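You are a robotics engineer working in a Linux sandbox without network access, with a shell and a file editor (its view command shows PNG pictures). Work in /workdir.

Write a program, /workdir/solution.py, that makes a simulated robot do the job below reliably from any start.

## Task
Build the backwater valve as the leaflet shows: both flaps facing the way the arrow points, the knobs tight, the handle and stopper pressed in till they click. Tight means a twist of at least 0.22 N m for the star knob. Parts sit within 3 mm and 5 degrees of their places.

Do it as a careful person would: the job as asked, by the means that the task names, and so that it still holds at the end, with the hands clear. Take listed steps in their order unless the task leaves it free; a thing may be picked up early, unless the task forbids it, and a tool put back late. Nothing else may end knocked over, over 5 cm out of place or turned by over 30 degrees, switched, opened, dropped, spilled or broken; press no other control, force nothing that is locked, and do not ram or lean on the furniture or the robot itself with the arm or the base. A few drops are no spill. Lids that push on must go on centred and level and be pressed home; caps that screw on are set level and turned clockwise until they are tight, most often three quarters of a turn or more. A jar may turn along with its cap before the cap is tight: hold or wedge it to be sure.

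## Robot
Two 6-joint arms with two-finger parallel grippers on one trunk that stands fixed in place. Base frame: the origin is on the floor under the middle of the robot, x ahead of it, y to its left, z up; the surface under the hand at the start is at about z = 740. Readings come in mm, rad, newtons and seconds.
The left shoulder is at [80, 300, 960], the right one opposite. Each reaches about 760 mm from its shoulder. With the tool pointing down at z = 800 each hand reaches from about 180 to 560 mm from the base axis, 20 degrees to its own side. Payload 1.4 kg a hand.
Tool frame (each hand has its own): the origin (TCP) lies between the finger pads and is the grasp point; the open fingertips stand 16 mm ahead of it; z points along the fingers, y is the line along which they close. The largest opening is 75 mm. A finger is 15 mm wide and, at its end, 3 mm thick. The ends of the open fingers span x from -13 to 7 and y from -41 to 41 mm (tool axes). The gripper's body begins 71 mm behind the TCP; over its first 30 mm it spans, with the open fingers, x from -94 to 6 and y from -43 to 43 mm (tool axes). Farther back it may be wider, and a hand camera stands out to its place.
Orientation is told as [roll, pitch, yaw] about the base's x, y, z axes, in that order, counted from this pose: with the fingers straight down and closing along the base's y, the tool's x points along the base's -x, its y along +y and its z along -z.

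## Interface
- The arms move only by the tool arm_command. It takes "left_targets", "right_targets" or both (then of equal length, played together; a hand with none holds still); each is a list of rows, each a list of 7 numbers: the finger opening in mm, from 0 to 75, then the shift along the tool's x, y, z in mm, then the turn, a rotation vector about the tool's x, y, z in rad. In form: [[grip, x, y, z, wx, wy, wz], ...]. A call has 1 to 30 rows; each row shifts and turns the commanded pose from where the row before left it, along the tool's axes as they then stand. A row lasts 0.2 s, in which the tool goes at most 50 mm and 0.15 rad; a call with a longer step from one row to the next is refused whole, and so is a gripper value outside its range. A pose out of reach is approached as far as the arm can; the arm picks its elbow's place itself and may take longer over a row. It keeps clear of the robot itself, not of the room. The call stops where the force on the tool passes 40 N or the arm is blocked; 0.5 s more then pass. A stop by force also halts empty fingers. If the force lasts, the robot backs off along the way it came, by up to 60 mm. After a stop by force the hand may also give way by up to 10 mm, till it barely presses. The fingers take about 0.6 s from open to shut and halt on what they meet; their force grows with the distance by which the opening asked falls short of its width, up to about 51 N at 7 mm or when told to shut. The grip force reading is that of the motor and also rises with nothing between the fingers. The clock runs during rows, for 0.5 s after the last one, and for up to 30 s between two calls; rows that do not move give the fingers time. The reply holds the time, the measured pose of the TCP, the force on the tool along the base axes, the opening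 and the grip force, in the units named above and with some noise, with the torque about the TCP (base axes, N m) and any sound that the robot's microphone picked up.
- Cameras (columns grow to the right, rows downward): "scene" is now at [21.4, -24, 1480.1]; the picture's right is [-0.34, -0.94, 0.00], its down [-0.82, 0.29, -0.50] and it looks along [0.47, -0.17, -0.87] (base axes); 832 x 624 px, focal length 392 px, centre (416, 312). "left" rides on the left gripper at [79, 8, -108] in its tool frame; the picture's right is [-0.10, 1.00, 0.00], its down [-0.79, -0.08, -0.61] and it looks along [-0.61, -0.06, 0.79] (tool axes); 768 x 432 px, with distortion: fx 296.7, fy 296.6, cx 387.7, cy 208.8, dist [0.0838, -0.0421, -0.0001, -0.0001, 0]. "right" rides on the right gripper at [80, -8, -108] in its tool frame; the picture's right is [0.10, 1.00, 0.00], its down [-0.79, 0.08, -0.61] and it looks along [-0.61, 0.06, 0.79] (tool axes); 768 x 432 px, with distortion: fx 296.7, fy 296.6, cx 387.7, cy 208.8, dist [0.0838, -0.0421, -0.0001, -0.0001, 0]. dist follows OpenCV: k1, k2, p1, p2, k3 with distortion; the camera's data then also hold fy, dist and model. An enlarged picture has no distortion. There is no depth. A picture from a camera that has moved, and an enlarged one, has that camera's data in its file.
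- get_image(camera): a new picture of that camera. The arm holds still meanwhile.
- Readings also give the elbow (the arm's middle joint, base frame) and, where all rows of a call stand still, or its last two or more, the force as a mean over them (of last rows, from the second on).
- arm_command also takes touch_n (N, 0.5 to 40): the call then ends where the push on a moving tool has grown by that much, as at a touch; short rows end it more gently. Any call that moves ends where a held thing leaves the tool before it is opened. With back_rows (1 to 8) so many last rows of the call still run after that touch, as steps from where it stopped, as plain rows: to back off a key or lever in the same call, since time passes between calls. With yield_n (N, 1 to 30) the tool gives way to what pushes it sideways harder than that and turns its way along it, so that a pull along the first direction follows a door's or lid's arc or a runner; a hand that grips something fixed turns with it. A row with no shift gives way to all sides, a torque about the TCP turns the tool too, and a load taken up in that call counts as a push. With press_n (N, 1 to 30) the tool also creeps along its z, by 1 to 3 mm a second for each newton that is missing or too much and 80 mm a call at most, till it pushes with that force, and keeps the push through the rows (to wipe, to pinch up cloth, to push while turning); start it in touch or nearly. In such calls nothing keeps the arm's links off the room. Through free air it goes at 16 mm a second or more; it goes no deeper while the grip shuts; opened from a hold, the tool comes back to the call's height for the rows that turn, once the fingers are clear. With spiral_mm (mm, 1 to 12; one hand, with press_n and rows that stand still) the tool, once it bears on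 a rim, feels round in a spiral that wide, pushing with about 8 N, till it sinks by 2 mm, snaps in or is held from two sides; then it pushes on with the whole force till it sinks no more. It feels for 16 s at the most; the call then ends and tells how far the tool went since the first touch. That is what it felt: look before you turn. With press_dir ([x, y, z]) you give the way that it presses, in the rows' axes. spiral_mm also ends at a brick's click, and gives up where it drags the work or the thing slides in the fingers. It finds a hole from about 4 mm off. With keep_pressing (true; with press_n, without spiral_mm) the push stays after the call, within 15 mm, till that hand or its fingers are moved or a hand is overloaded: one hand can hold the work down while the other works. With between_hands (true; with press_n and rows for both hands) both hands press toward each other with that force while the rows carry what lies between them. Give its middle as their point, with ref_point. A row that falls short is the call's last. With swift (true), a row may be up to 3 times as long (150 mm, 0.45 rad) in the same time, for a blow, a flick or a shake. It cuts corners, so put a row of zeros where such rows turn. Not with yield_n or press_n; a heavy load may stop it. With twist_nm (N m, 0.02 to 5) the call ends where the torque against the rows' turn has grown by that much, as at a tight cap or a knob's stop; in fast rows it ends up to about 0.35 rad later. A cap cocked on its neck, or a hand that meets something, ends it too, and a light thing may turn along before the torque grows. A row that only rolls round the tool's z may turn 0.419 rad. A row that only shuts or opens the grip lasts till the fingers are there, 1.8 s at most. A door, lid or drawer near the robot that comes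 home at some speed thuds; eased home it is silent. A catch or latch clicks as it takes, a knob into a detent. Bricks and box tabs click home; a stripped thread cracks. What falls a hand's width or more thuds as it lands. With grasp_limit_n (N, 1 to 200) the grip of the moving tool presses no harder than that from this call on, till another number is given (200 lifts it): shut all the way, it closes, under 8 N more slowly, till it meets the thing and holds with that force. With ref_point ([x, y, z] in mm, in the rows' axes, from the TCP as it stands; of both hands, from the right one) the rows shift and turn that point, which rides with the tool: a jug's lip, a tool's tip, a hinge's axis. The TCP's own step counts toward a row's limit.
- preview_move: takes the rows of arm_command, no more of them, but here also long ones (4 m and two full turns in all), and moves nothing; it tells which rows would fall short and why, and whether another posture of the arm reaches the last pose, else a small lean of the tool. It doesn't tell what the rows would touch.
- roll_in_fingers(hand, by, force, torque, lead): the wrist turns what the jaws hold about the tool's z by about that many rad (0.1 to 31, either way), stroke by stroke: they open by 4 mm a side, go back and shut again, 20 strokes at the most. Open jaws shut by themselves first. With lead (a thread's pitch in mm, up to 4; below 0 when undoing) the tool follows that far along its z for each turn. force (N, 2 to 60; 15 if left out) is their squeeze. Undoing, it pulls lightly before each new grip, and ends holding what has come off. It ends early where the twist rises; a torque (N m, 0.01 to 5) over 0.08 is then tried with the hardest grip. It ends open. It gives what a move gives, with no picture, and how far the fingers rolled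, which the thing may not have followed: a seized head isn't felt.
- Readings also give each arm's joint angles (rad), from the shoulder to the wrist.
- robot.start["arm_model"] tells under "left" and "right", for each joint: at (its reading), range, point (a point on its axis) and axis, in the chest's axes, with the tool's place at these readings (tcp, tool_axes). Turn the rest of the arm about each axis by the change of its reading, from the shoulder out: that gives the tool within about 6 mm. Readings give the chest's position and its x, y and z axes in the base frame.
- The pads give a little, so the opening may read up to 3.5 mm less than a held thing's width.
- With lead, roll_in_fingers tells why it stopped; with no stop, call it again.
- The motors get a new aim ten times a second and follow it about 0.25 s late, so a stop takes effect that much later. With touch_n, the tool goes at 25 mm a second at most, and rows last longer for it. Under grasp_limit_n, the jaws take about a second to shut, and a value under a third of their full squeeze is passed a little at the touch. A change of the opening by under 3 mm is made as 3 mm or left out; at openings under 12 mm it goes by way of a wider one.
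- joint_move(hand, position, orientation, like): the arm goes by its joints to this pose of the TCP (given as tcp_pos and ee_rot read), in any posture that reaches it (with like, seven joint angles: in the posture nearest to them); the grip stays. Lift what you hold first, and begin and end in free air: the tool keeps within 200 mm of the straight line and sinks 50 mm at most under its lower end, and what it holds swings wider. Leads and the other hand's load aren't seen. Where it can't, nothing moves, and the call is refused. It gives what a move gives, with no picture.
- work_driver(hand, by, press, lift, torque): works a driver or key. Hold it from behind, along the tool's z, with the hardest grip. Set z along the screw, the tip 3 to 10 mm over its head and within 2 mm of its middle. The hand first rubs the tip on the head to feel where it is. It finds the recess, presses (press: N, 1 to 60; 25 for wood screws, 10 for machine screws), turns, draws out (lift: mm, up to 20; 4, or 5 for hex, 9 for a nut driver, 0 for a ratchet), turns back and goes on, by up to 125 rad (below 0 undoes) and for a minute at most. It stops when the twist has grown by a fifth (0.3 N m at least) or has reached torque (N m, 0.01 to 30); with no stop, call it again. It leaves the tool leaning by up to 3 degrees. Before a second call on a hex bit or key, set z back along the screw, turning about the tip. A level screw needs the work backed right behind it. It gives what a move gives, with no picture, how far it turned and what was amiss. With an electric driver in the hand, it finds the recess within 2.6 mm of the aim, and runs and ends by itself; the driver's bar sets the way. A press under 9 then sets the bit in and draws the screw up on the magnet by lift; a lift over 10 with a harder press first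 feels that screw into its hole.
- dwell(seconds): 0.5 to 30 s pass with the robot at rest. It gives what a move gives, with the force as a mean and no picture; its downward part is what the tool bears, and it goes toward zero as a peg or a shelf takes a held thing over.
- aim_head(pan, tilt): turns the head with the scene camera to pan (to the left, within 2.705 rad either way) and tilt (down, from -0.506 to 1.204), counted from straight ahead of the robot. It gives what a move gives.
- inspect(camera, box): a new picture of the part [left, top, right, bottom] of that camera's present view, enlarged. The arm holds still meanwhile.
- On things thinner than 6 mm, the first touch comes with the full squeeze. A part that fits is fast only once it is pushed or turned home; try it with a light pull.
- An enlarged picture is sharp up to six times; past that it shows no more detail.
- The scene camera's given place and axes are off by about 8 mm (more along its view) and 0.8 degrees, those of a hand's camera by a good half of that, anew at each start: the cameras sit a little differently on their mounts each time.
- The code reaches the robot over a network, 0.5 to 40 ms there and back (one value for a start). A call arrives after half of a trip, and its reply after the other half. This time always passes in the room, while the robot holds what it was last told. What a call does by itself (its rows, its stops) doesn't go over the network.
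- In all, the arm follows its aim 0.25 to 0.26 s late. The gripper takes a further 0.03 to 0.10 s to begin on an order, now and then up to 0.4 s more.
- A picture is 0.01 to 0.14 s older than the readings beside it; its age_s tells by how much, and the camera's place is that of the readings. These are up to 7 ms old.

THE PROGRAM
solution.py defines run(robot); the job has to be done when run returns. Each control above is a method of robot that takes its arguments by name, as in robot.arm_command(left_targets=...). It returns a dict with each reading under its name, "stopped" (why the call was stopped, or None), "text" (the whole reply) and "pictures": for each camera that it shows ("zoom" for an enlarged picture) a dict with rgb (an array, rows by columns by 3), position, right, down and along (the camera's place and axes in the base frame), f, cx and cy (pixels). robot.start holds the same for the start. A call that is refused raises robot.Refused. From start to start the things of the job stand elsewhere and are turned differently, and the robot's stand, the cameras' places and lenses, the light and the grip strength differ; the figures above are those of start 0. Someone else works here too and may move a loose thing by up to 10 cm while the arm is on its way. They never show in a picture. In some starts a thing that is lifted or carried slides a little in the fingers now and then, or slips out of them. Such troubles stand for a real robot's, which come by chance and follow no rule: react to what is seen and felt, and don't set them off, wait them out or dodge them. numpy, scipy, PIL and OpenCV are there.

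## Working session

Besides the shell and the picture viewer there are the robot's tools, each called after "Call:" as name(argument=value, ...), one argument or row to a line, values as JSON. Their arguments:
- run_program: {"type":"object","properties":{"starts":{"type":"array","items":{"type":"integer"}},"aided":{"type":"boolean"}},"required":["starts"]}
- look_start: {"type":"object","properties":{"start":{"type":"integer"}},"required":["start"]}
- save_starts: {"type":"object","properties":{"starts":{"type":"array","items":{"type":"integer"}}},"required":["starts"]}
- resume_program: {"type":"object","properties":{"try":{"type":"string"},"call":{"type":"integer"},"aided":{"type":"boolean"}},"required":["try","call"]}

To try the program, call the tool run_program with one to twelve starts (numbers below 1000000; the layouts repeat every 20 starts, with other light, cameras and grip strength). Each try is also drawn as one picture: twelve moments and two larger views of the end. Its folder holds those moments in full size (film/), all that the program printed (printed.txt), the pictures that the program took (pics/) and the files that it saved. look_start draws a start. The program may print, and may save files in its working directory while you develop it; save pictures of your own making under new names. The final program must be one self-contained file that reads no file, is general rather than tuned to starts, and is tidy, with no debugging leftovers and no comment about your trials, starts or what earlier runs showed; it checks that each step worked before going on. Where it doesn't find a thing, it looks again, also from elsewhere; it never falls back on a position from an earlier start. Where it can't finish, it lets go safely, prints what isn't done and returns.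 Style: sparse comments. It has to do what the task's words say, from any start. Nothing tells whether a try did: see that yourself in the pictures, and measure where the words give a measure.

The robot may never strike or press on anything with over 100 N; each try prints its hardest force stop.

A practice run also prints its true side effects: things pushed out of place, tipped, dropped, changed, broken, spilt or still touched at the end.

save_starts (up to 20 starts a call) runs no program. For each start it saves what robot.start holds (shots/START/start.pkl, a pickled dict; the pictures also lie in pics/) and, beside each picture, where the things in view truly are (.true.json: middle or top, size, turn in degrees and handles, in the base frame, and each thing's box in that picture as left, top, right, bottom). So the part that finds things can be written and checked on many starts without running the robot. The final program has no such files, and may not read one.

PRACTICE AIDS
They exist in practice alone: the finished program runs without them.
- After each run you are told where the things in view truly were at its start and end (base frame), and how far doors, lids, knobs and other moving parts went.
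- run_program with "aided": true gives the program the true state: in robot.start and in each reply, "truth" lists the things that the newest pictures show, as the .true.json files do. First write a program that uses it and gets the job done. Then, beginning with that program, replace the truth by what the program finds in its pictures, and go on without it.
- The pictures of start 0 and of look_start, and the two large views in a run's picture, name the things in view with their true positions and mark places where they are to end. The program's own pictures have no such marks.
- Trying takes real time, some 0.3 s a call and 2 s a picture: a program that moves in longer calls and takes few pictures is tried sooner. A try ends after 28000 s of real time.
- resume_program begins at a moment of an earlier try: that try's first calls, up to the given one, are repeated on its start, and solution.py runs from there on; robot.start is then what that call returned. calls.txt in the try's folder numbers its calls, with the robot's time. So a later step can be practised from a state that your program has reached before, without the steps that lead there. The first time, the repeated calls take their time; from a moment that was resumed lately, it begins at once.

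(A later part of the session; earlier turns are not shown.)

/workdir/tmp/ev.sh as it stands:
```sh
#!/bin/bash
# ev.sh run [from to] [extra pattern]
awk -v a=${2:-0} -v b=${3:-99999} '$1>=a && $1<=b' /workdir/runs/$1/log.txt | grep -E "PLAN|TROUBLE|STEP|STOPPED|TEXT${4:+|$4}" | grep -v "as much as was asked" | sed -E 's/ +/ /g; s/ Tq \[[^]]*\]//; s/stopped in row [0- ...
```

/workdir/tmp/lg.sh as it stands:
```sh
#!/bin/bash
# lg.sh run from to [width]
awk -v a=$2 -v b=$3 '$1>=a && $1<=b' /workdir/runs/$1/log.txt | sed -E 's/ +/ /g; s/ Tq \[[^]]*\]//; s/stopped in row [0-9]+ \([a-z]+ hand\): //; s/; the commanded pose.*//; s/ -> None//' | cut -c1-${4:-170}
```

Call:
run_program(
  starts=[68,78,79,61,64,69],
)

```text
start 68: the program ran to its end; ended at 2564 s after 1238 calls; force stops 0; side effects: none; picture: runs/035_start68/film.png
truly, at the start (base frame, mm): steel flap gate middle [643.0, 226.0, 815.0], turned -176.0 degrees; black flap gate middle [713.0, 231.0, 815.0], turned -176.0 degrees; lid gasket middle [411.0, 234.0, 757.0], turned -87.0 degrees; backwater valve lid middle [577.0, -368.0, 758.0], turned -83.0 degrees; star knob middle [550.0, 185.0, 753.0], turned -64.0 degrees; star knob middle [381.0, -381.0, 753.0], turned -15.0 degrees; star knob middle [379.0, -2.0, 753.0], turned 59.0 degrees; locking handle middle [359.0, -112.0, 752.0], turned 144.0 degrees; test stopper middle [455.0, -180.0, 756.0], turned 74.0 degrees; lever block middle [415.0, -290.0, 757.0], turned -90.0 degrees; gasket rest middle [411.0, 234.0, 748.0], turned -87.0 degrees; gate rack middle [683.0, 229.0, 762.0], turned 4.0 degrees
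truly, at the end (base frame, mm): steel flap gate middle [570.0, 3.0, 823.0], turned -90.0 degrees; black flap gate middle [569.0, -67.0, 823.0], turned -90.0 degrees; lid gasket middle [570.0, -39.0, 891.0], turned -90.0 degrees; backwater valve lid middle [570.0, -41.0, 911.0], turned -90.0 degrees; star knob middle [648.0, -137.0, 914.0], turned -16.0 degrees; star knob middle [646.0, 58.0, 914.0], turned 139.0 degrees; star knob middle [492.0, 58.0, 914.0], turned 157.0 degrees; star knob middle [492.0, -136.0, 914.0], turned 158.0 degrees; locking handle middle [570.0, -99.0, 912.0], turned 88.0 degrees; test stopper middle [570.0, 23.0, 917.0], turned 109.0 degrees
the handle is not where it should be; trying again
the right hand's camera does not make out the handle; trying again
the left hand met something; trying again
The valve is built.
calls 1238 pics 253 real 2548 rss 368

start 78: the program ran to its end; ended at 2393 s after 1274 calls; force stops 0; side effects: none; picture: runs/035_start78/film.png
truly, at the start (base frame, mm): steel flap gate middle [676.0, 229.0, 815.0], turned 167.0 degrees; black flap gate middle [744.0, 213.0, 815.0], turned 167.0 degrees; lid gasket middle [481.0, 235.0, 757.0], turned -72.0 degrees; backwater valve lid middle [561.0, -489.0, 758.0], turned 0.0 degrees; star knob middle [448.0, -192.0, 753.0], turned -115.0 degrees; star knob middle [520.0, -305.0, 753.0], turned -174.0 degrees; star knob middle [370.0, -437.0, 753.0], turned -135.0 degrees; locking handle middle [370.0, -65.0, 752.0], turned 121.0 degrees; test stopper middle [400.0, -510.0, 756.0], turned -165.0 degrees; lever block middle [415.0, -340.0, 757.0], turned -90.0 degrees; gasket rest middle [481.0, 235.0, 748.0], turned -72.0 degrees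; gate rack middle [715.0, 220.0, 762.0], turned -13.0 degrees
truly, at the end (base frame, mm): steel flap gate middle [571.0, -48.0, 823.0], turned -90.0 degrees; lid gasket middle [570.0, -90.0, 891.0], turned -90.0 degrees; backwater valve lid middle [571.0, -91.0, 911.0], turned -90.0 degrees; star knob middle [494.0, 6.0, 914.0], turned -47.0 degrees; star knob middle [647.0, 6.0, 914.0], turned -105.0 degrees; star knob middle [646.0, -188.0, 914.0], turned -156.0 degrees; star knob middle [494.0, -187.0, 914.0], turned 17.0 degrees; locking handle middle [571.0, -149.0, 912.0], turned -90.0 degrees; test stopper middle [571.0, -27.0, 917.0], turned -70.0 degrees
The valve is built.
calls 1274 pics 228 real 2262 rss 379

start 79: the program ran to its end; ended at 2144 s after 1164 calls; force stops 0; side effects: none; picture: runs/035_start79/film.png
truly, at the start (base frame, mm): steel flap gate middle [682.0, 276.0, 815.0], turned 155.0 degrees; black flap gate middle [746.0, 247.0, 815.0], turned 155.0 degrees; lid gasket middle [469.0, 318.0, 757.0], turned -89.0 degrees; backwater valve lid middle [496.0, -432.0, 758.0], turned -77.0 degrees; star knob middle [413.0, -34.0, 753.0], turned 49.0 degrees; star knob middle [447.0, 50.0, 753.0], turned 8.0 degrees; star knob middle [341.0, -113.0, 753.0], turned 90.0 degrees; star knob middle [400.0, 120.0, 753.0], turned 165.0 degrees; locking handle middle [573.0, -216.0, 752.0], turned -59.0 degrees; test stopper middle [432.0, -147.0, 756.0], turned -31.0 degrees; lever block middle [415.0, -240.0, 757.0], turned -90.0 degrees; gasket rest middle [469.0, 318.0, 748.0], turned -89.0 degrees; gate rack middle [718.0, 259.0, 762.0], turned -25.0 degrees
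truly, at the end (base frame, mm): steel flap gate middle [571.0, 53.0, 823.0], turned -90.0 degrees; lid gasket middle [569.0, 10.0, 891.0], turned -90.0 degrees; backwater valve lid middle [571.0, 9.0, 911.0], turned -90.0 degrees; star knob middle [647.0, -86.0, 914.0], turned 103.0 degrees; star knob middle [648.0, 108.0, 914.0], turned 37.0 degrees; star knob middle [494.0, -86.0, 914.0], turned 50.0 degrees; star knob middle [492.0, 107.0, 914.0], turned -175.0 degrees; locking handle middle [571.0, -49.0, 912.0], turned 91.0 degrees; test stopper middle [571.0, 73.0, 917.0], turned -13.0 degrees
The valve is built.
calls 1164 pics 187 real 1907 rss 305

start 61: the program ran to its end; ended at 2571 s after 1335 calls; force stops 0; side effects: none; picture: runs/035_start61/film.png
truly, at the start (base frame, mm): steel flap gate middle [682.0, 186.0, 815.0], turned 166.0 degrees; black flap gate middle [749.0, 169.0, 815.0], turned 166.0 degrees; lid gasket middle [492.0, 208.0, 757.0], turned -87.0 degrees; backwater valve lid middle [588.0, -475.0, 758.0], turned -177.0 degrees; star knob middle [379.0, -66.0, 753.0], turned -54.0 degrees; star knob middle [345.0, -141.0, 753.0], turned 150.0 degrees; star knob middle [410.0, -425.0, 753.0], turned -139.0 degrees; star knob middle [440.0, -189.0, 753.0], turned 155.0 degrees; locking handle middle [450.0, -280.0, 769.0], turned -72.0 degrees; test stopper middle [406.0, -558.0, 756.0], turned 105.0 degrees; gasket rest middle [492.0, 208.0, 748.0], turned -87.0 degrees; lever block middle [415.0, -340.0, 757.0], turned -90.0 degrees; gate rack middle [720.0, 176.0, 762.0], turned -14.0 degrees
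truly, at the end (base frame, mm): steel flap gate middle [570.0, -47.0, 823.0], turned -90.0 degrees; black flap gate middle [570.0, -117.0, 823.0], turned -90.0 degrees; lid gasket middle [570.0, -91.0, 891.0], turned -90.0 degrees; backwater valve lid middle [570.0, -91.0, 911.0], turned -90.0 degrees; star knob middle [494.0, 8.0, 914.0], turned 49.0 degrees; star knob middle [492.0, -188.0, 914.0], turned -128.0 degrees; star knob middle [647.0, -188.0, 914.0], turned -79.0 degrees; star knob middle [648.0, 6.0, 914.0], turned -33.0 degrees; locking handle middle [570.0, -149.0, 912.0], turned -89.0 degrees; test stopper middle [570.0, -27.0, 917.0], turned 168.0 degrees
the lid slipped out of the fingers; trying again
the knob 1 slipped out of the fingers; trying again
The valve is built.
calls 1335 pics 231 real 2372 rss 541

start 64: the simulator could not run this start; take another

start 69: the program ran to its end; ended at 2087 s after 1151 calls; force stops 0; side effects: none; picture: runs/035_start69/film.png
truly, at the start (base frame, mm): steel flap gate middle [658.0, 230.0, 815.0], turned 149.0 degrees; black flap gate middle [718.0, 194.0, 815.0], turned 149.0 degrees; lid gasket middle [479.0, 280.0, 757.0], turned -81.0 degrees; backwater valve lid middle [596.0, -416.0, 758.0], turned 0.0 degrees; star knob middle [425.0, -271.0, 753.0], turned 100.0 degrees; star knob middle [342.0, -71.0, 753.0], turned -168.0 degrees; star knob middle [373.0, -190.0, 753.0], turned -160.0 degrees; star knob middle [474.0, 88.0, 753.0], turned 137.0 degrees; locking handle middle [382.0, -424.0, 752.0], turned 174.0 degrees; test stopper middle [436.0, -96.0, 756.0], turned 176.0 degrees; lever block middle [415.0, -340.0, 757.0], turned -90.0 degrees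; gasket rest middle [479.0, 280.0, 748.0], turned -81.0 degrees; gate rack middle [692.0, 209.0, 762.0], turned -31.0 degrees
truly, at the end (base frame, mm): steel flap gate middle [570.0, -48.0, 823.0], turned -90.0 degrees; black flap gate middle [569.0, -118.0, 823.0], turned -90.0 degrees; lid gasket middle [570.0, -90.0, 891.0], turned -90.0 degrees; backwater valve lid middle [571.0, -91.0, 911.0], turned -90.0 degrees; star knob middle [646.0, -188.0, 914.0], turned -117.0 degrees; star knob middle [494.0, -188.0, 914.0], turned -69.0 degrees; star knob middle [493.0, 6.0, 914.0], turned -93.0 degrees; star knob middle [646.0, 7.0, 914.0], turned -178.0 degrees; locking handle middle [571.0, -149.0, 912.0], turned 90.0 degrees; test stopper middle [571.0, -27.0, 917.0], turned -176.0 degrees
The valve is built.
calls 1151 pics 185 real 1833 rss 312
```

```bash
cd /workdir; tmp/ev.sh 035_start68 1000 1238 | cut -c1-165 | head -40; grep -E "examine GATE" runs/035_start78/log.txt | cut -c1-110; for r in runs/035*; do [ -f $r/log.txt ] && echo $r fallback $(grep -c "ROUTE fallback" $r/log.txt) of $(grep -c "route top" $r/log.txt) $(grep "route top" $r/log.txt | awk '{print $5}' | sort -n | tail -4 | tr '\n' ' '); done
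```

```text
1079 2208s STOPPED the torque grew by the amount asked
1082 2211s STOPPED the torque grew by the amount asked
1090 2229s === STEP handle
1091 2229s PLAN handle 3.4: (take right w56([0,-3,48] 105)) (lay <334.2,-204.1,-133.7 y121 t98>) (take right w56([0,-3,47] 82)) put <58.6,0.4,-4.5 y180 t0>
1097 2249s TROUBLE in grab : the handle is not where it should be
1097 2249s TROUBLE in take : the handle is not where it should be
1097 2249s TROUBLE in put : the handle is not where it should be
1102 2263s PLAN handle 3.4: (take left w56([0,-2,51] 112)) (lay <-446.3,-192.8,-133.7 y76 t98>) (take left w56([0,-3,47] 82)) put <58.6,0.4,-4.5 y180 t0>
1114 2290s PLAN handle 8.1: (pass <71.3,-187.6,50.9 y-80 t153> right w11([0,2,20] 172)) (pass <-239.4,-34.5,72.6 y103 t119> left w56([0,7,46] 75)) put <58.6,0.4,-4.5
1123 2316s TROUBLE in hand_over : the right hand's camera does not make out the handle
1123 2316s TROUBLE in put : the right hand's camera does not make out the handle
1127 2331s PLAN handle 3.4: (lay <-382.6,-156.6,-133.7 y-94 t98>) (take left w56([0,-3,47] 82)) put <58.6,0.4,-4.5 y180 t0>
1135 2349s PLAN handle 0.3: (take left w56([0,-7,47] 82)) put <58.6,0.4,-4.5 y180 t0>
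1145 2366s PLAN handle 0.0: put <58.6,0.4,-4.5 y180 t0>
1177 2435s TEXT heard: snap
1182 2443s === STEP stopper
1183 2443s PLAN stopper 0.0: (take left w26([0,0,24] 52)) put <-63.4,0.6,13.5 y-0 t0>
1192 2465s TROUBLE in grab : the left hand met something
1192 2465s TROUBLE in take : the left hand met something
1192 2465s TROUBLE in put : the left hand met something
1198 2483s PLAN stopper 0.0: (take left w26([0,0,24] 52)) put <-63.4,0.6,13.5 y-0 t0>
1209 2506s PLAN stopper 0.0: put <-63.4,0.6,13.5 y-0 t0>
1234 2555s TEXT heard: snap
 121   261s   ~ examine GATE sup 0.71 n 428 moved [-0.1 -0.4 -0.1 -0.   0.5 -0. ]
 181   382s   ~ examine GATE sup 0.67 n 443 moved [-0.1 -0.4 -0.1 -0.1  0.3  0. ]
runs/035_start61 fallback 2 of 17 956 957 965 972
runs/035_start68 fallback 5 of 23 1080 1081 1085 1086
runs/035_start69 fallback 0 of 13 965 968 989 993
runs/035_start78 fallback 3 of 16 988 990 1061 1062
runs/035_start79 fallback 2 of 12 952 955 965 996
```

View /workdir/runs/035_start78/film.png

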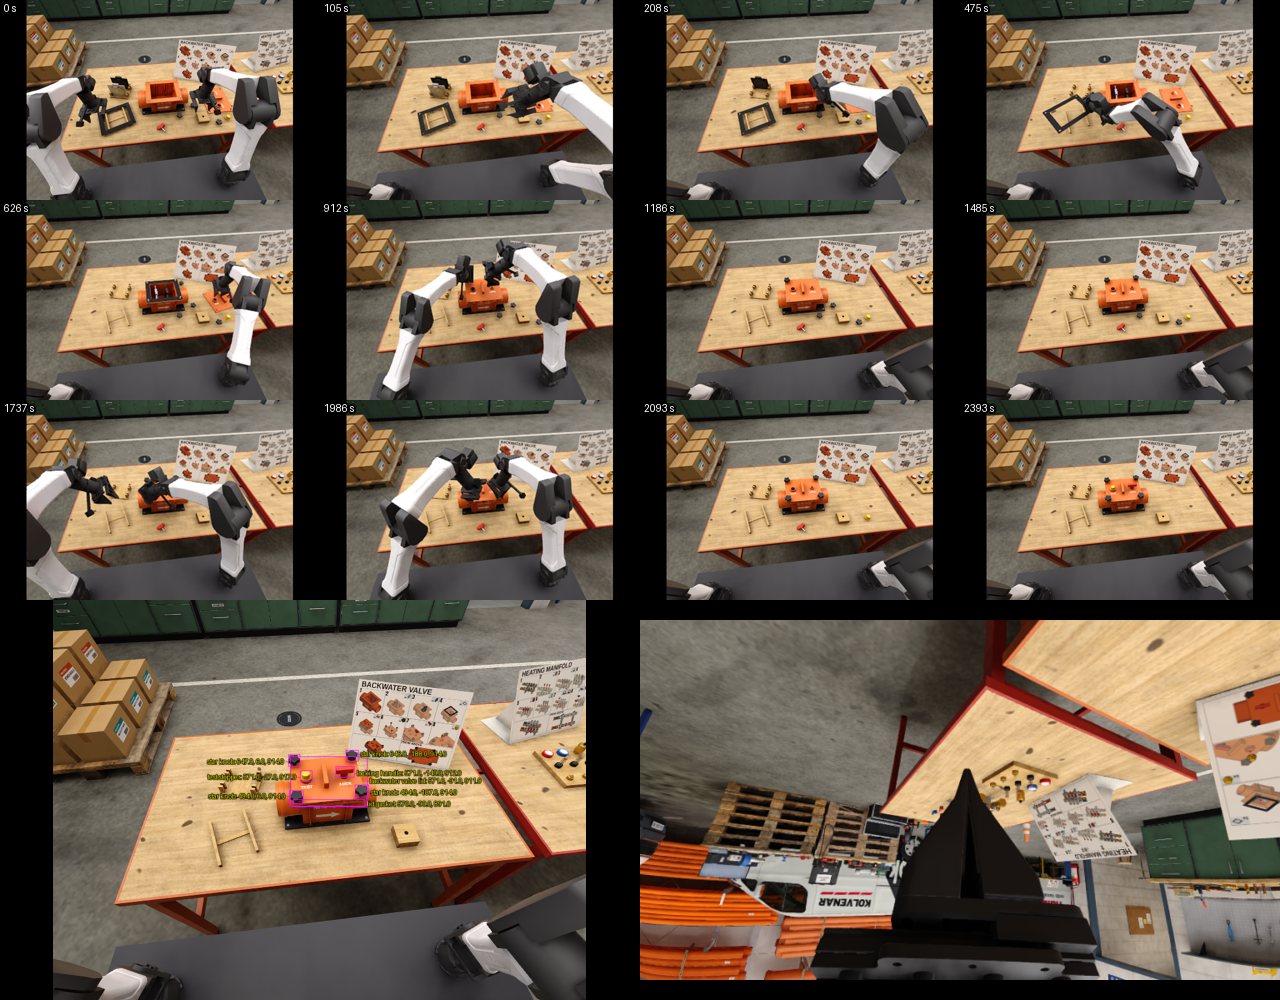

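```bash
cd /workdir && tmp/lg.sh 035_start68 1110 1124 175 | grep -vE "clear_off|recover"; tmp/lg.sh 035_start68 1184 1192 200 | grep -vE "clear_off|recover"; for r in runs/035*; do [ -f $r/log.txt ] && grep -A1 "ROUTE fallback" $r/log.txt | grep -E "travel|TROUBLE" | sed -E 's/ +/ /g; s/\|.*//' | cut -c1-90 | sed "s/^/${r:14} /"; done
```

```text
1110 2284s ~ spot HANDLE sup 0.68 n 229 moved [-1.2 -1.6 1.1 -3.1 -0.2 0.2]
1110 2284s spot left handle (8 8 4 0.05 0.05 0.10) -> <11.1,-180.0,-128.7 y-125 t99> 
1111 2286s L glide <-26.8,-153.3,-125.5 y145 t166> 25 touch_n=14 | at [ -27.9 -153.5 -125.7] lag [-0.3 1.1 -0.2] open 68.2 F [ 0. -2. -1.] 
1111 2286s L settle <-26.8,-153.3,-125.5 y145 t166> 1.20 -> 1.19 | at [ -27.9 -153.5 -125.7] lag [-0.1 0.5 -0.1] open 68.2 F [ 0. -2. -1.] 
1112 2288s L fingers 0 | at [ -26.7 -153.4 -125.1] lag [-0. -0.7 0.5] open 55.8 F [-0. -2. 0.] 
1112 2288s clasp left handle w56([0,-2,51] 112) | at [ -26.7 -153.4 -125.1] lag [-0. -0.7 0.5] open 55.8 F [-0. -2. 0.] 
1112 2288s `grab -> True 
1113 2290s L glide <-26.7,-153.4,-90.1 y145 t166> 50 | at [ -26.6 -153.9 -92. ] lag [-0.4 -0.1 -1.8] open 55.8 F [-1. -1. -0.] 
1113 2290s L settle <-26.7,-153.4,-90.1 y145 t166> 4 tries=2 -> 1.01 | at [ -26.6 -153.9 -92. ] lag [-0.2 -0.1 -0.9] open 55.8 F [-1. -1. -0.] 
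1114 2290s ~ regard HANDLE sup 0.73 n 213 moved [ 0.5 1.8 2.3 1.6 -1. 0.6]
1114 2290s ~ regard HANDLE sup 0.74 n 214 moved [ 0.5 1.8 2.5 1.7 -1. 0.6]
1114 2290s PLAN handle 8.1 cpu 7.7: (pass <71.3,-187.6,50.9 y-80 t153> right w11([0,2,20] 172)) (pass <-239.4,-34.5,72.6 y103 t119> left w56([0,7,46] 75)) put <58.6,0.4,-4.5 y
1114 2290s hand_over left <71.3,-187.6,50.9 y-80 t153> right w11([0,2,20] 172)
1114 2290s route top 913 ends 791 913 hazard 0.6 max 2.8
1116 2306s L travel <50.5,-173.7,13.8 y158 t120> | at [ 48.6 -173.7 13.1] lag [ 0. 1.9 -0.8] open 55.7 F [-1. 1. -0.] 
1117 2306s ~ regard HANDLE sup 0.74 n 211 moved [-0.4 2.4 -0.8 1.8 0.7 0.9]
1117 2306s ~ regard HANDLE sup 0.74 n 212 moved [-0.5 2.7 -0.8 2. 0.8 1. ]
1118 2308s R fingers 25.00 | at [ 505.5 -422.1 200.3] lag [0.1 0. 0.1] open 24.8 F [-0. -1. -1.] 
1119 2312s R travel <93.4,-204.1,96.1 y-161 t148> | at [ 93.2 -203.8 97.2] lag [0.3 0.2 1.1] open 24.8 F [ 0. -0. 0.] 
1120 2312s ~ spot HANDLE sup 0.67 n 83 moved [-0.2 -0.2 -1. 1.2 0.2 -1.1]
1120 2312s spot right handle (5 5 5 0.02 0.02 0.02) -> <70.7,-187.6,49.4 y-82 t152> 
1121 2315s R glide <78.9,-193.1,66.6 y-161 t148> 60 touch_n=14 | at [ 78.1 -193.3 67.5] lag [-0.1 0.7 1. ] open 24.8 F [ 0. -1. 1.] 
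1121 2315s R settle <78.9,-193.1,66.6 y-161 t148> 1.20 -> 0.89 | at [ 78.1 -193.3 67.5] lag [-0.1 0.4 0.5] open 24.8 F [ 0. -1. 1.] 
1122 2315s ~ spot HANDLE sup 0.00 n 0 moved [-0. 0. 0. -0. -0. 0.]
1122 2315s spot right handle (5 5 5 0.02 0.02 0.02) 
1123 2316s R glide <96.8,-207.6,105.9 y-161 t148> 50 | at [ 96.8 -206.8 104.5] lag [ 0.8 0.1 -1.4] open 24.8 F [ 0. 0. -0.] 
1123 2316s TROUBLE in hand_over : the right hand's camera does not make out the handle
1123 2316s TROUBLE in put : the right hand's camera does not make out the handle
1124 2321s R travel [-1.2 -0.3 1.7 1.2 0. 0. ] | at [ 505. -422.8 200.5] lag [ 1.4 -0.5 0.6] open 24.8 F [-0. 1. -1.] 
1124 2321s route top 1086 ends 913 1086 hazard 3.1 max 14.1
1184 2445s L fingers 44 | at [-574.5 -414. 191.7] lag [-2.9 0. -0.4] open 44.2 F [0. 0. 0.] 
1186 2458s L travel <126.4,-149.4,-63.3 y-112 t127> | at [ 127.8 -151.5 -61.5] lag [-2.1 -1.4 1.8] open 44.2 F [-1. 1. 1.] 
1187 2458s ~ spot STOPPER sup 0.75 n 214 moved [ 0.8 -2.6 1.8 -0.3 -0.8 -4.7]
1187 2458s spot left stopper (8 8 2.50 0.01 0.01 0.10) -> <143.1,-113.1,-148.2 y-27 t1> 
1188 2461s L glide <133.8,-133.8,-93.1 y-117 t127> 60 touch_n=14 | at [ 134.4 -135.1 -90.4] lag [-1.4 -0.6 2.7] open 44.2 F [-2. 2. 0.] 
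1189 2462s L settle <133.8,-133.8,-93.1 y-117 t127> 1.20 -> 1.11 | at [ 134.6 -133.3 -92.8] lag [ 0.3 -0.4 0.2] open 44.2 F [ 2. -2. 0.] 
1190 2462s ~ spot STOPPER sup 0.68 n 218 moved [ 3.4 0.5 0.8 -0. -0.1 -7.9]
1190 2462s spot left stopper (8 8 2.50 0.01 0.01 0.10) -> <142.3,-109.8,-147.4 y-35 t1> 
1191 2464s STOPPED the force on the tool changed by as much as was asked
1191 2464s L glide <135.7,-119.5,-114.7 y-125 t126> 25 touch_n=14 -> the force on the tool changed by as much as was asked; the c | at [ 136.6 -125.7 -108.7] lag [-1.7 -1.4 -1. ] open 44.0 F [-2. 0. 0
1192 2465s L glide <134.6,-133.3,-92.8 y-117 t126> | at [ 133.9 -131.8 -94.5] lag [ 1.6 0.7 -1.8] open 44.2 F [ 1. -1. -1.] 
1192 2465s TROUBLE in grab : the left hand met something
1192 2465s TROUBLE in take : the left hand met something
1192 2465s TROUBLE in put : the left hand met something
61  102 220s L travel <-45.0,-3.2,147.0 y-90 t120> -> None 
61  381 824s L travel <-303.4,-114.6,-12.5 y-49 t117> -> None 
68  184 382s L travel <25.0,-2.8,144.5 y-90 t105> -> None 
68  248 595s R travel [ 0. -0.3 1.7 1.2 0. 0. ] -> None 
68  274 704s R travel <59.7,205.2,110.7 y-162 t98> -> None 
68  283 728s R travel [ 0. -0.3 1.7 1.2 0. 0. ] -> None 
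68 1147 2382s L travel <58.4,-6.9,90.8 y-90 t99> -> None 
78  211 506s R travel <-7.7,165.5,101.0 y-5 t95> -> None 
78 1144 2150s L travel <-340.9,-62.9,-53.3 y131 t96> -> None 
78 1182 2249s L travel <58.5,-4.7,91.8 y-87 t98> -> None 
79  174 382s R travel <25.0,-49.9,129.8 y-90 t143> -> None 
79  315 611s L travel <-92.8,70.1,61.6 y-70 t129> -> None 
```

```bash
cd /workdir; ls; cat b.sh build.sh; wc -l src/*.py; ls runs 2>/dev/null | tail -20
```

```text
__pycache__
b.sh
build.sh
dv.py
mont.py
pics
runs
shots
solution.py
src
src_029
src_032
src_034
src_ctx3
src_ctx8
start0
tmp
#!/bin/bash
# dev build; optional extra file
/workdir/build.sh "geo vis parts hand way arm sur plan act job dev" $1
#!/bin/bash
# build.sh "mods" [extra file]
cd /workdir; : > solution.py
for m in $1; do cat src/$m.py >> solution.py; done
[ -n "$2" ] && cat $2 >> solution.py
python3 -m py_compile solution.py && wc -l solution.py
   426 src/act.py
   337 src/arm.py
   178 src/dev.py
    53 src/dev0.py
   195 src/geo.py
    58 src/hand.py
   403 src/job.py
   149 src/parts.py
   336 src/plan.py
   382 src/sur.py
   471 src/vis.py
   134 src/way.py
   130 src/wayd.py
  3252 total
031_start19
031_start5
032_start45
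032_start48
032_start51
032_start53
032_start56
032_start57
033_start5
034_start1
034_start12
034_start15
034_start2
034_start4
034_start9
035_start61
035_start68
035_start69
035_start78
035_start79
```

```bash
cd /workdir; cat src/job.py
```

```text
# ---------------------------------------------------------------- the job

HOLES = np.array([(x, y, 0) for x, y in STUDS])
SHAFT, GATE_FOOT = np.array([(0, 0, 0), (0, 0, 12.0)]), np.array([(0, -62, 0), (0, 62, 0), (0, 0, 40.0)])
LID_LEVEL, KNOB_LEVEL, THREAD_START, PITCH = 3.0, 11.0, 18.0, 1.25
SQUARE, TRUE = rad(4.4), rad(2.6)  # how far a part may be turned on its seat, and the handle before it is pressed
SNUG, TIGHT = 0.25, 0.36
STROKES = ((0.0, FIFTH), (0.7, FIFTH / 2))
# How a part may lie off its seat: along x, y and z (mm), and about them (rad).
GATE_PLAY, COVER_PLAY = vec(0.7, 0.7, 6, 0.02, 0.02, 0.01), vec(1.5, 1.5, 6, 0.02, 0.02, 0.01)
HANDLE_PLAY, ROUND_PLAY = vec(1.5, 1.5, 6, 0.007, 0.007, 0.05), vec(1.5, 1.5, 6, 0.007, 0.007, 0.3)
SLIDES_AT = rad(15)
PUSHES = (4, 10, 16, 22, 28, 34, 42)


def strokes(P, turn):
    return [P @ pose(R=rz(-a)) for a in np.linspace(0, turn, 9)]


def leaned(T, by, axis):
    """A tool pose on a knob with its foot at axis, leaning so much more."""
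    return turned(T, rot(-by * T[:3, 1]), axis + 19 * UP)


def turn_to(seat, T):
    """The least turn that brings the handle's bar in line."""
    return wrap(yaw_of(seat) - yaw_of(T), math.pi)


class Job(Hands):
    def __init__(self, robot):
        super().__init__(robot)
        self.done = []

    def at(self, x, y, z, turn=0.0):
        return self.body.T @ pose((x, y, z), rz(turn))

    def loose(self):
        return [name for name in SORTS if name in self.things and name not in self.done and not self.holder(self.things[name])]

    def near(self, thing, seat, high, wide=3.5):
        """Whether a thing that no hand holds is at its seat, or up to so far over it."""
        off = thing.T[:3, 3] - seat[:3, 3]
        return not self.holder(thing) and math.hypot(*off[:2]) < wide and -4 < off[2] < high and tilt_of(thing.T) < 0.15

    def valve_views(self, points):
        """Close views of these points on the valve: from the head, then from the hands."""
        yield self.head.look(points, 25)
        for arm in sorted(self.arms, key=lambda arm: math.dist(arm.kin.base, points[0])):
            for q in [] if arm.held else self.near_views(arm, points.mean(0), 200, 0.6, self.obstacles(arm), 55, 2)[:1]:
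                arm.travel(q, 50)
                view = arm.look(np.r_[points, self.at(0, 0, 0)[None, :3, 3]], 70)
                self.set_by_valve(arm, view, points.mean(0))
                arm.retire()
                yield view

    def examine(self, name, seat, play):
        """Looks for a part on or near its seat, and tells whether it sits right."""
        sort, is_round = SORTS[name], play is ROUND_PLAY
        corners, thing = np.concatenate(sort.shape.corners), self.things.pop(name, None) or Thing(name, sort.shape, seat)
        for view in (view.without(name) for view in self.valve_views(apply(seat, corners))):
            fit = find_edges(sort.shape, seat, [view], play, keep=5, spacing=3)
            if fit.support > 0.5 and coloured(sort, fit.T, view, 0.4):
                thing.T, self.things[name] = fit.T, thing
                right = pose(seat[:3, 3], rz(yaw_of(fit.T if is_round else seat)))
                off = thing.corners() - apply(right, corners)
                level = -5 < off[:, 2].min() and off[:, 2].max() < 2.6
                if level and np.linalg.norm(off[:, :2], axis=1).max() < 3 and gap(fit.T, right)[1] < SQUARE:
                    if not is_round:
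                        thing.T = fit_edges(sort.shape, fit.T, [view], play * (1, 1, 0.02, 0.05, 0.05, 1), 3, prior=right, spacing=3).T
                    return True
        return False

    def locate(self, name, seat=None, play=None):
        """Brings what is known of the bench up to date, and returns the part."""
        self.park()
        self.forget_views()
        if name not in self.things and seat is not None:
            self.examine(name, seat, play)
        self.scan(self.head, [other for other in self.loose() if self.things[other].T[2, 3] < TABLE + 80])
        self.search(NEEDED)
        if name not in self.things:
            raise Trouble(f"the {name} was not found")
        return self.things[name]

    def check(self, name, seat, play):
        if not self.examine(name, seat, play):
            raise Trouble(f"the {name} does not sit in its place")

    def model_valve(self):
        self.valve = Shape()
        for thing in map(self.things.get, self.built):
            self.valve.add(thing.shape, inv(self.body.T) @ thing.T)

    # ---- parts that no hand can get at

    def within_reach(self, thing, shift=0.0, most=3.5):
        """Whether the thing, shifted so, can be taken when the lid is on."""
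        return self.cost_to_take(thing, shift, self.obstacles(without=[thing]) + [(LID, self.at(0, 0, LID_LEVEL))]) < most

    def free_along(self, points, way, obstacles, room):
        moved = np.concatenate([points + share * way for share in np.linspace(0, 1, int(np.linalg.norm(way) / 15) + 2)])
        return all(shape.clearance(apply(inv(T), moved), within=room + 1) > room for shape, T in obstacles)

    def pushes(self, thing):
        """Straight shifts over the free bench towards where the thing can well be taken, each with how far off it still ends."""
        obstacles, points, found = self.obstacles(without=[thing]), thing.corners(), []
        grid = vec(*itertools.product(range(-260, 261, 20), range(-260, 261, 20), [0]))
        grid = grid[(np.linalg.norm(grid, axis=1) < 262) & (self.margin(thing.middle() + grid) > 80)]
        good = [shift for shift in grid if self.free_along(points + shift, 0 * shift, obstacles, 10) and self.within_reach(thing, shift, 1.0)]

        def off(shift):
            """A way back towards the robot counts threefold, as it is the hard one."""
            ways = np.array(good) - shift
            return np.sort(np.linalg.norm(ways, axis=1) - 2 * np.minimum(ways @ unit(thing.middle() * (1, 1, 0)), 0))[:7].mean()

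        for way in (rz(a)[:, 0] for a in angles(0, 350, 10) if good):
            free = [far for far in range(40, 261, 20) if self.free_along(points, (far + 10) * way, obstacles, 12)]
            best = min(free, key=lambda far: off(far * way), default=0)
            found += [(off(far * way), far * way) for far in (best, 0.6 * best) if off(far * way) < off(0 * way) - 20]
        return sorted(found, key=lambda push: push[0])[:14]

    def sweeps(self, thing, gasket):
        """Goals that take the gasket, upright, down behind the thing, along and up again; past the fifth, poses only ask for room."""
        obstacles, foot = self.obstacles(without=[thing, gasket]), thing.middle() * (1, 1, 0) + (TABLE + 6) * UP
        for (off, push), slant in itertools.product(self.pushes(thing), angles(-35, 35, 5)):
            drift = slant - np.clip(slant, -SLIDES_AT, SLIDES_AT)
            way, facing, lift = rz(-drift) @ unit(push), rz(math.atan2(push[1], push[0]) + slant - drift), 50 * UP
            end = way * (55 + (push @ facing[:, 0] - 20) / math.cos(slant))
            for rise, aside in itertools.product(angles(60, 110, 10), range(-70, 71, 10)):
                edge = pose(foot - 55 * way, facing @ ry(-rise)) @ pose((110, aside, 0))
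                points, back = apply(edge, GASKET.cloud), end - 20 * way
                wide = max(abs(apply(inv(edge), P)[1]) for P in (foot - 25 * way, foot + push - end))
                legs = [(points, end, obstacles), (points, lift, obstacles + [(thing.shape, thing.T)]), (points + back, lift, obstacles)]
                if wide < 68 and all(self.free_along(*leg, 7) for leg in legs):
                    for P in (edge @ pose(R=rx(flip)) @ pose(-1.5 * UP) for flip in (0, math.pi)):
                        shifts = [lift, 0, end, back, back + lift, *(np.linspace(0 * end, end, 9) - 5 * UP)]
                        yield off / 15 + (slant / rad(25)) ** 2 + (wide / 70) ** 2, [shifted(P, shift) for shift in shifts]

    def fetch(self, name):
        """Pushes a part to where a hand can take it, with the gasket, which has the length for that; tells whether there was a way."""
        thing, gasket = self.things[name], self.locate("gasket")
        goals = list(self.sweeps(thing, gasket))
        if not goals:
            return False
        arm, poses = self.bring(gasket, goals)
        self.other(arm).retire()
        arm.travel(poses[0] @ inv(arm.grasp))
        view = arm.look()
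        self.regard(arm, view)
        self.set_by_valve(arm, view, apply(arm.place(), TIPS))
        self.things.pop(name, None)
        for P in poses[:5]:
            if arm.glide(P @ inv(arm.grasp), 35):
                raise Trouble(f"the {arm.name} arm was stopped behind the {name}")
        self.regard(arm)
        self.locate(name)
        return True

    def fetch_all(self):
        for name in (*KNOBS, "handle", "stopper"):
            for _ in range(5):
                try:
                    if name not in self.things or self.within_reach(self.things[name]) or not self.fetch(name):
                        break
                except Trouble as why:
                    print(f"{why}; trying again")
                    self.recover()
                    self.locate("gasket")

    # ---- parts that are set in

    def set_in(self, name, seat, goals, lead, short, play):
        thing = self.locate(name, seat, play)
        if not self.near(thing, seat, 2.5):
            arm, poses = self.put(thing, goals, lead, short)
            seat = shifted(poses[-1], (seat[2, 3] - poses[-1][2, 3]) * UP)
            self.unhand(arm)
            self.leave(arm)
        self.check(name, seat, play)

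    def fit_gate(self, name, x):
        goals = [((end - FLOOR) / 40, [self.at(x, 0, z) for z in (22, 8, end)]) for end in np.arange(FLOOR, -85, 10.5)]
        self.set_in(name, self.at(x, 0, FLOOR), goals, GATE_FOOT, 25, GATE_PLAY)

    def fit_cover(self, name, level, release, turns):
        if name == "gasket":
            self.fetch_all()
        goals = [(0, [self.at(0, 0, z, a) for z in (42, STUD_TOP + 5, release)]) for a in turns]
        self.set_in(name, self.at(0, 0, level), goals, HOLES, 4, COVER_PLAY)
        self.built.append(name)
        self.model_valve()

    # ---- knobs

    def hold_in_place(self, thing, goals):
        """Grips a part on the valve so that the hand can take it through a goal's poses; returns the arm and those."""
        for _ in range(3):
            (_, arm, grip), (_, poses) = Planner(self, thing, goals).solve(direct=True)
            if self.grab(thing, arm, grip):
                return arm, poses
        raise Trouble(f"no hold on the {thing.name}")

    def start_thread(self, arm, first, axis):
        """Turns the held knob a little under a light push, and pulls lightly to feel that the thread has it; returns the turn."""
        arm.send([arm.aim_for(turned(first, rz(-a), axis), -RUB * UP, axis) for a in np.linspace(0, 0.4, 6)], twist_nm=SNUG)
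        turn = -rotvec(arm.place() @ inv(first))[2]
        T = turned(first, rz(-turn), axis)
        for by in (9, 15):
            arm.glide(shifted(T, by * UP), 30)
            if (arm.place() - T)[2, 3] < 0.62 * by:
                arm.glide(T, 30)
                arm.held = None
                return turn
        raise Trouble(f"the {arm.held.name} has not caught the thread")

    def fit_strokes(self, arm, T, axis, stroke):
        """How far behind this pose the strokes best begin, and with what change of lean, for reach and for room."""
        obstacles, opening = self.obstacles(arm), arm.hold.width + kind_of(KNOB).spare

        def cost(back, lean):
            margin = min(arm.joints_for(turned(leaned(T, lean, axis), rz(back - a), axis))[1] for a in (0, stroke))
            poses = [turned(leaned(T, lean + 0.035, axis), rz(back - a), axis) for a in np.linspace(0, stroke, 9)]
            room = min(arm.room_at(P, obstacles, opening) for P in poses)
            return max(0.25 - margin, 0) + 0.03 * np.clip(4 - room, 0, 10) + 0.1 * abs(back) + 0.2 * abs(lean)

        return min(itertools.product(np.arange(-0.3, min(stroke - 0.42, 0.4), 0.06), (0, -0.05, -0.1, -0.15)), key=lambda x: cost(*x))

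    def screw(self, arm, stud, height, stroke):
        """Turns the held knob down stroke by stroke until it is tight, and opens the hand."""
        knob, width, across = arm.held, arm.hold.width, inv(arm.grasp)[:3, 1]
        T = self.at(*stud, height, yaw_of(inv(self.body.T) @ knob.T)) @ inv(arm.grasp)
        askew = (math.atan2(across[1], across[0]) + 0.1) % (FIFTH / 2) - 0.1
        axis, sunk, firm = self.at(*stud, height)[:3, 3], 0.0, 0
        back, lean = self.fit_strokes(arm, shifted(T, (KNOB_LEVEL - height) * UP), self.at(*stud, KNOB_LEVEL)[:3, 3], stroke)
        first, done = turned(T, rz(back), axis), back + self.start_thread(arm, T, axis)

        def arc(start, end, step):
            T = shifted(first, -min(sunk, height - KNOB_LEVEL) * UP)
            return [turned(T, rz(-a), axis) for a in np.linspace(start, end, int(abs(end - start) / step) + 2)[1:]]

        for _ in range(round(20 * math.pi / stroke)):
            aims = [arm.aim_for(T) for T in arc(done, stroke, 0.05 if firm else 0.14)]
            stop = arm.send(aims + aims[-1:], twist_nm=TIGHT if firm else SNUG)
            reached = -rotvec(arm.place() @ inv(first))[2]
            sunk += PITCH * (reached - done) / (2 * math.pi)
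            knob.T = self.at(*stud, max(height - sunk, KNOB_LEVEL), yaw_of(inv(self.body.T) @ arm.place() @ arm.grasp))
            if stop and "torque" not in stop:
                raise Trouble(f"the {arm.name} arm was stopped at the {knob.name}: {stop}")
            arm.fingers(width + kind_of(KNOB).spare)
            if stop and firm:
                if height == THREAD_START and sunk < height - KNOB_LEVEL - 0.6:
                    raise Trouble(f"the {knob.name} sticks before it is down")
                if arm.send([arm.aim_for(T) for T in arc(reached, min(reached + 0.2, stroke + 0.08), 0.05)], twist_nm=TIGHT):
                    raise Trouble(f"the {arm.name} hand itself is blocked at the {knob.name}")
                return
            done, firm = (reached, 2) if stop else (askew, max(firm - 1, 0))
            if not stop:
                first = leaned(first, lean, axis)
                poses = arc(stroke, done, 0.14)
                arm.send([arm.aim_for(T) for T in poses + poses[-1:]])
                arm.settle(poses[-1], 2.0, tries=1)
                arm.grasp, askew, lean = inv(poses[-1]) @ knob.T, 0.0, 0.0
            arm.fingers(0)
            if abs(arm.opening - width) > 4:
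                del self.things[knob.name]
                raise Trouble(f"the {knob.name} is no longer on its stud")
        raise Trouble(f"the {knob.name} does not get tight")

    def fit_knob(self, name, stud):
        seat = self.at(*stud, KNOB_LEVEL)
        knob = self.locate(name, shifted(seat, 4 * UP), ROUND_PLAY)
        if self.near(knob, seat, 9, 6):
            arm, poses = self.hold_in_place(knob, [(cost, strokes(knob.T, stroke)) for cost, stroke in STROKES])
            height = min(knob.T[2, 3] - FLANGE, THREAD_START)
        else:
            goals = [(cost, [self.at(*stud, z, a) for z in (40, STUD_TOP + 4, THREAD_START)] + strokes(self.at(*stud, KNOB_LEVEL, a), stroke))
                     for a in angles(0, 348, 12) for cost, stroke in STROKES]
            (arm, poses), height = self.put(knob, goals, SHAFT, 6), THREAD_START
            self.work_in(arm, poses[2], RUB)
        self.screw(arm, stud, height, gap(poses[-9], poses[-1])[1])
        self.leave(arm)
        self.check(name, pose(seat[:3, 3], knob.T[:3, :3]), ROUND_PLAY)

    # ---- parts that click in

    def heard_click(self):
        return any(sound in self.heard for sound in ("click", "snap"))

    def press(self, thing, seat):
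        """Pushes the part down with shut fingers, harder each time, until it clicks."""
        top = apply(seat, thing.shape.bounds[1] * UP)
        arm, T, *_ = self.pressing_pose(thing, [top], [0 * UP])
        high = max((thing.T - seat)[2, 3], 5) + 6
        self.other(arm).retire()
        arm.fingers(0)
        arm.travel(shifted(T, max(high + 12, 45) * UP))
        view = arm.look(thing.corners(), 90)
        self.set_by_valve(arm, view, top)
        fit = find_edges(thing.shape, thing.T, [view.without(thing.name)], HANDLE_PLAY * 1.5, spacing=3)
        if thing.shape is HANDLE and fit.support > 0.5 and abs(turn_to(seat, fit.T)) > TRUE:
            thing.T = pose(thing.T[:3, 3], fit.T[:3, :3])
            raise Trouble("the handle stands askew")
        arm.glide(shifted(T, high * UP), 40)
        arm.settle(shifted(T, high * UP), 1.0)
        arm.glide(T, 20, touch_n=12)
        for force in PUSHES:
            aim = arm.aim_for(T, -force * UP, top)
            if self.heard_click() or arm.send([blend(arm.aim, aim, share) for share in (0.25, 0.5, 0.75, 1, 1)]):
                break
        arm.glide(T, 60)
        arm.glide(shifted(T, 45 * UP), 60)
        arm.retire()

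    def straighten(self, handle, seat):
        right = turned(handle.T, rz(turn_to(seat, handle.T)), handle.T[:3, 3])
        arm, _ = self.hold_in_place(handle, [(0, [handle.T, right])])
        self.regard(arm)
        arm.glide(turned(arm.place(), rz(turn_to(seat, handle.T)), handle.T[:3, 3]), 30)
        self.unhand(arm)
        self.draw_back(arm)

    def fit_plug(self, name, x, depth, turns, play):
        boss = self.things["lid"].T @ pose((x, 0, BOSS_TOP))
        seat = shifted(boss, -depth * UP)
        thing = self.locate(name, seat, play)
        if not self.near(thing, seat, depth - 3, 6):
            self.heard = ""
            goals = [(0, [boss @ pose((0, 0, z), rz(a)) for z in (20, 4, 2 - depth)]) for a in turns]
            arm, _ = self.put(thing, goals, SHAFT, 0.4 * depth)
            self.unhand(arm)
            self.draw_back(arm)
            thing.T = pose((*seat[:2, 3], max(thing.T[2, 3], seat[2, 3] + 2)), rz(yaw_of(thing.T)))
        elif thing.shape is HANDLE and not self.heard_click() and abs(turn_to(seat, thing.T)) > TRUE:
            self.straighten(thing, seat)
        if not self.heard_click():
            self.press(thing, seat)
        self.park()
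        self.check(name, seat, play)
        if not self.heard_click():
            raise Trouble(f"the {name} did not click")

    # ---- the whole

    def steps(self):
        yield from ((name, self.fit_gate, x) for name, x in zip(GATES, SLOTS))
        yield "gasket", self.fit_cover, 0.0, 9.5, (0, math.pi)
        yield "lid", self.fit_cover, LID_LEVEL, LID_LEVEL, (0,)
        yield from ((name, self.fit_knob, stud) for name, stud in zip(KNOBS, STUDS))
        yield "handle", self.fit_plug, LOCK, 29.6, (0, math.pi), HANDLE_PLAY
        yield "stopper", self.fit_plug, TEST, 11.5, angles(0, 345, 15), ROUND_PLAY

    def recover(self):
        for arm in sorted(self.arms, key=lambda arm: bool(arm.held)) * 2:
            with contextlib.suppress(Trouble):
                self.clear_off(arm)

    def persist(self, step, *arguments, tries=12):
        for left in reversed(range(tries)):
            try:
                return step(*arguments)
            except Trouble as why:
                if not left:
                    raise
                print(f"{why}; trying again")
                self.recover()

    def number_knobs(self):
        """The knob farthest behind the body goes on first, while no other is in the arm's way."""
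        for name, knob in zip(KNOBS, sorted(map(self.things.get, KNOBS), key=lambda knob: -(inv(self.body.T) @ knob.T)[1, 3])):
            knob.name, self.things[name] = name, knob

    def build(self):
        self.persist(self.survey, tries=4)
        self.number_knobs()
        for name, step, *arguments in self.steps():
            self.before = self.head.look()
            self.persist(step, name, *arguments)
            self.done.append(name)

    def give_up(self):
        """Puts back what a hand holds, or failing that sets it down, and parks the arms."""
        self.recover()
        for thing in [arm.held for arm in self.arms if arm.held]:
            with contextlib.suppress(Trouble):
                self.lay(self.bring(thing, [(0, [shifted(thing.home, kind_of(thing.shape).lift * UP), thing.home])])[0], thing.home)
        for arm in self.arms:
            if arm.held:
                with contextlib.suppress(Trouble):
                    self.set_down(arm)
        self.recover()


def run(robot):
    job = Job(robot)
    try:
        job.build()
        print("The valve is built.")
    except Trouble as why:
        print(f"Stopped: {why}. Not done: {', '.join(name for name, *_ in job.steps() if name not in job.done)}.")
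        job.give_up()
```

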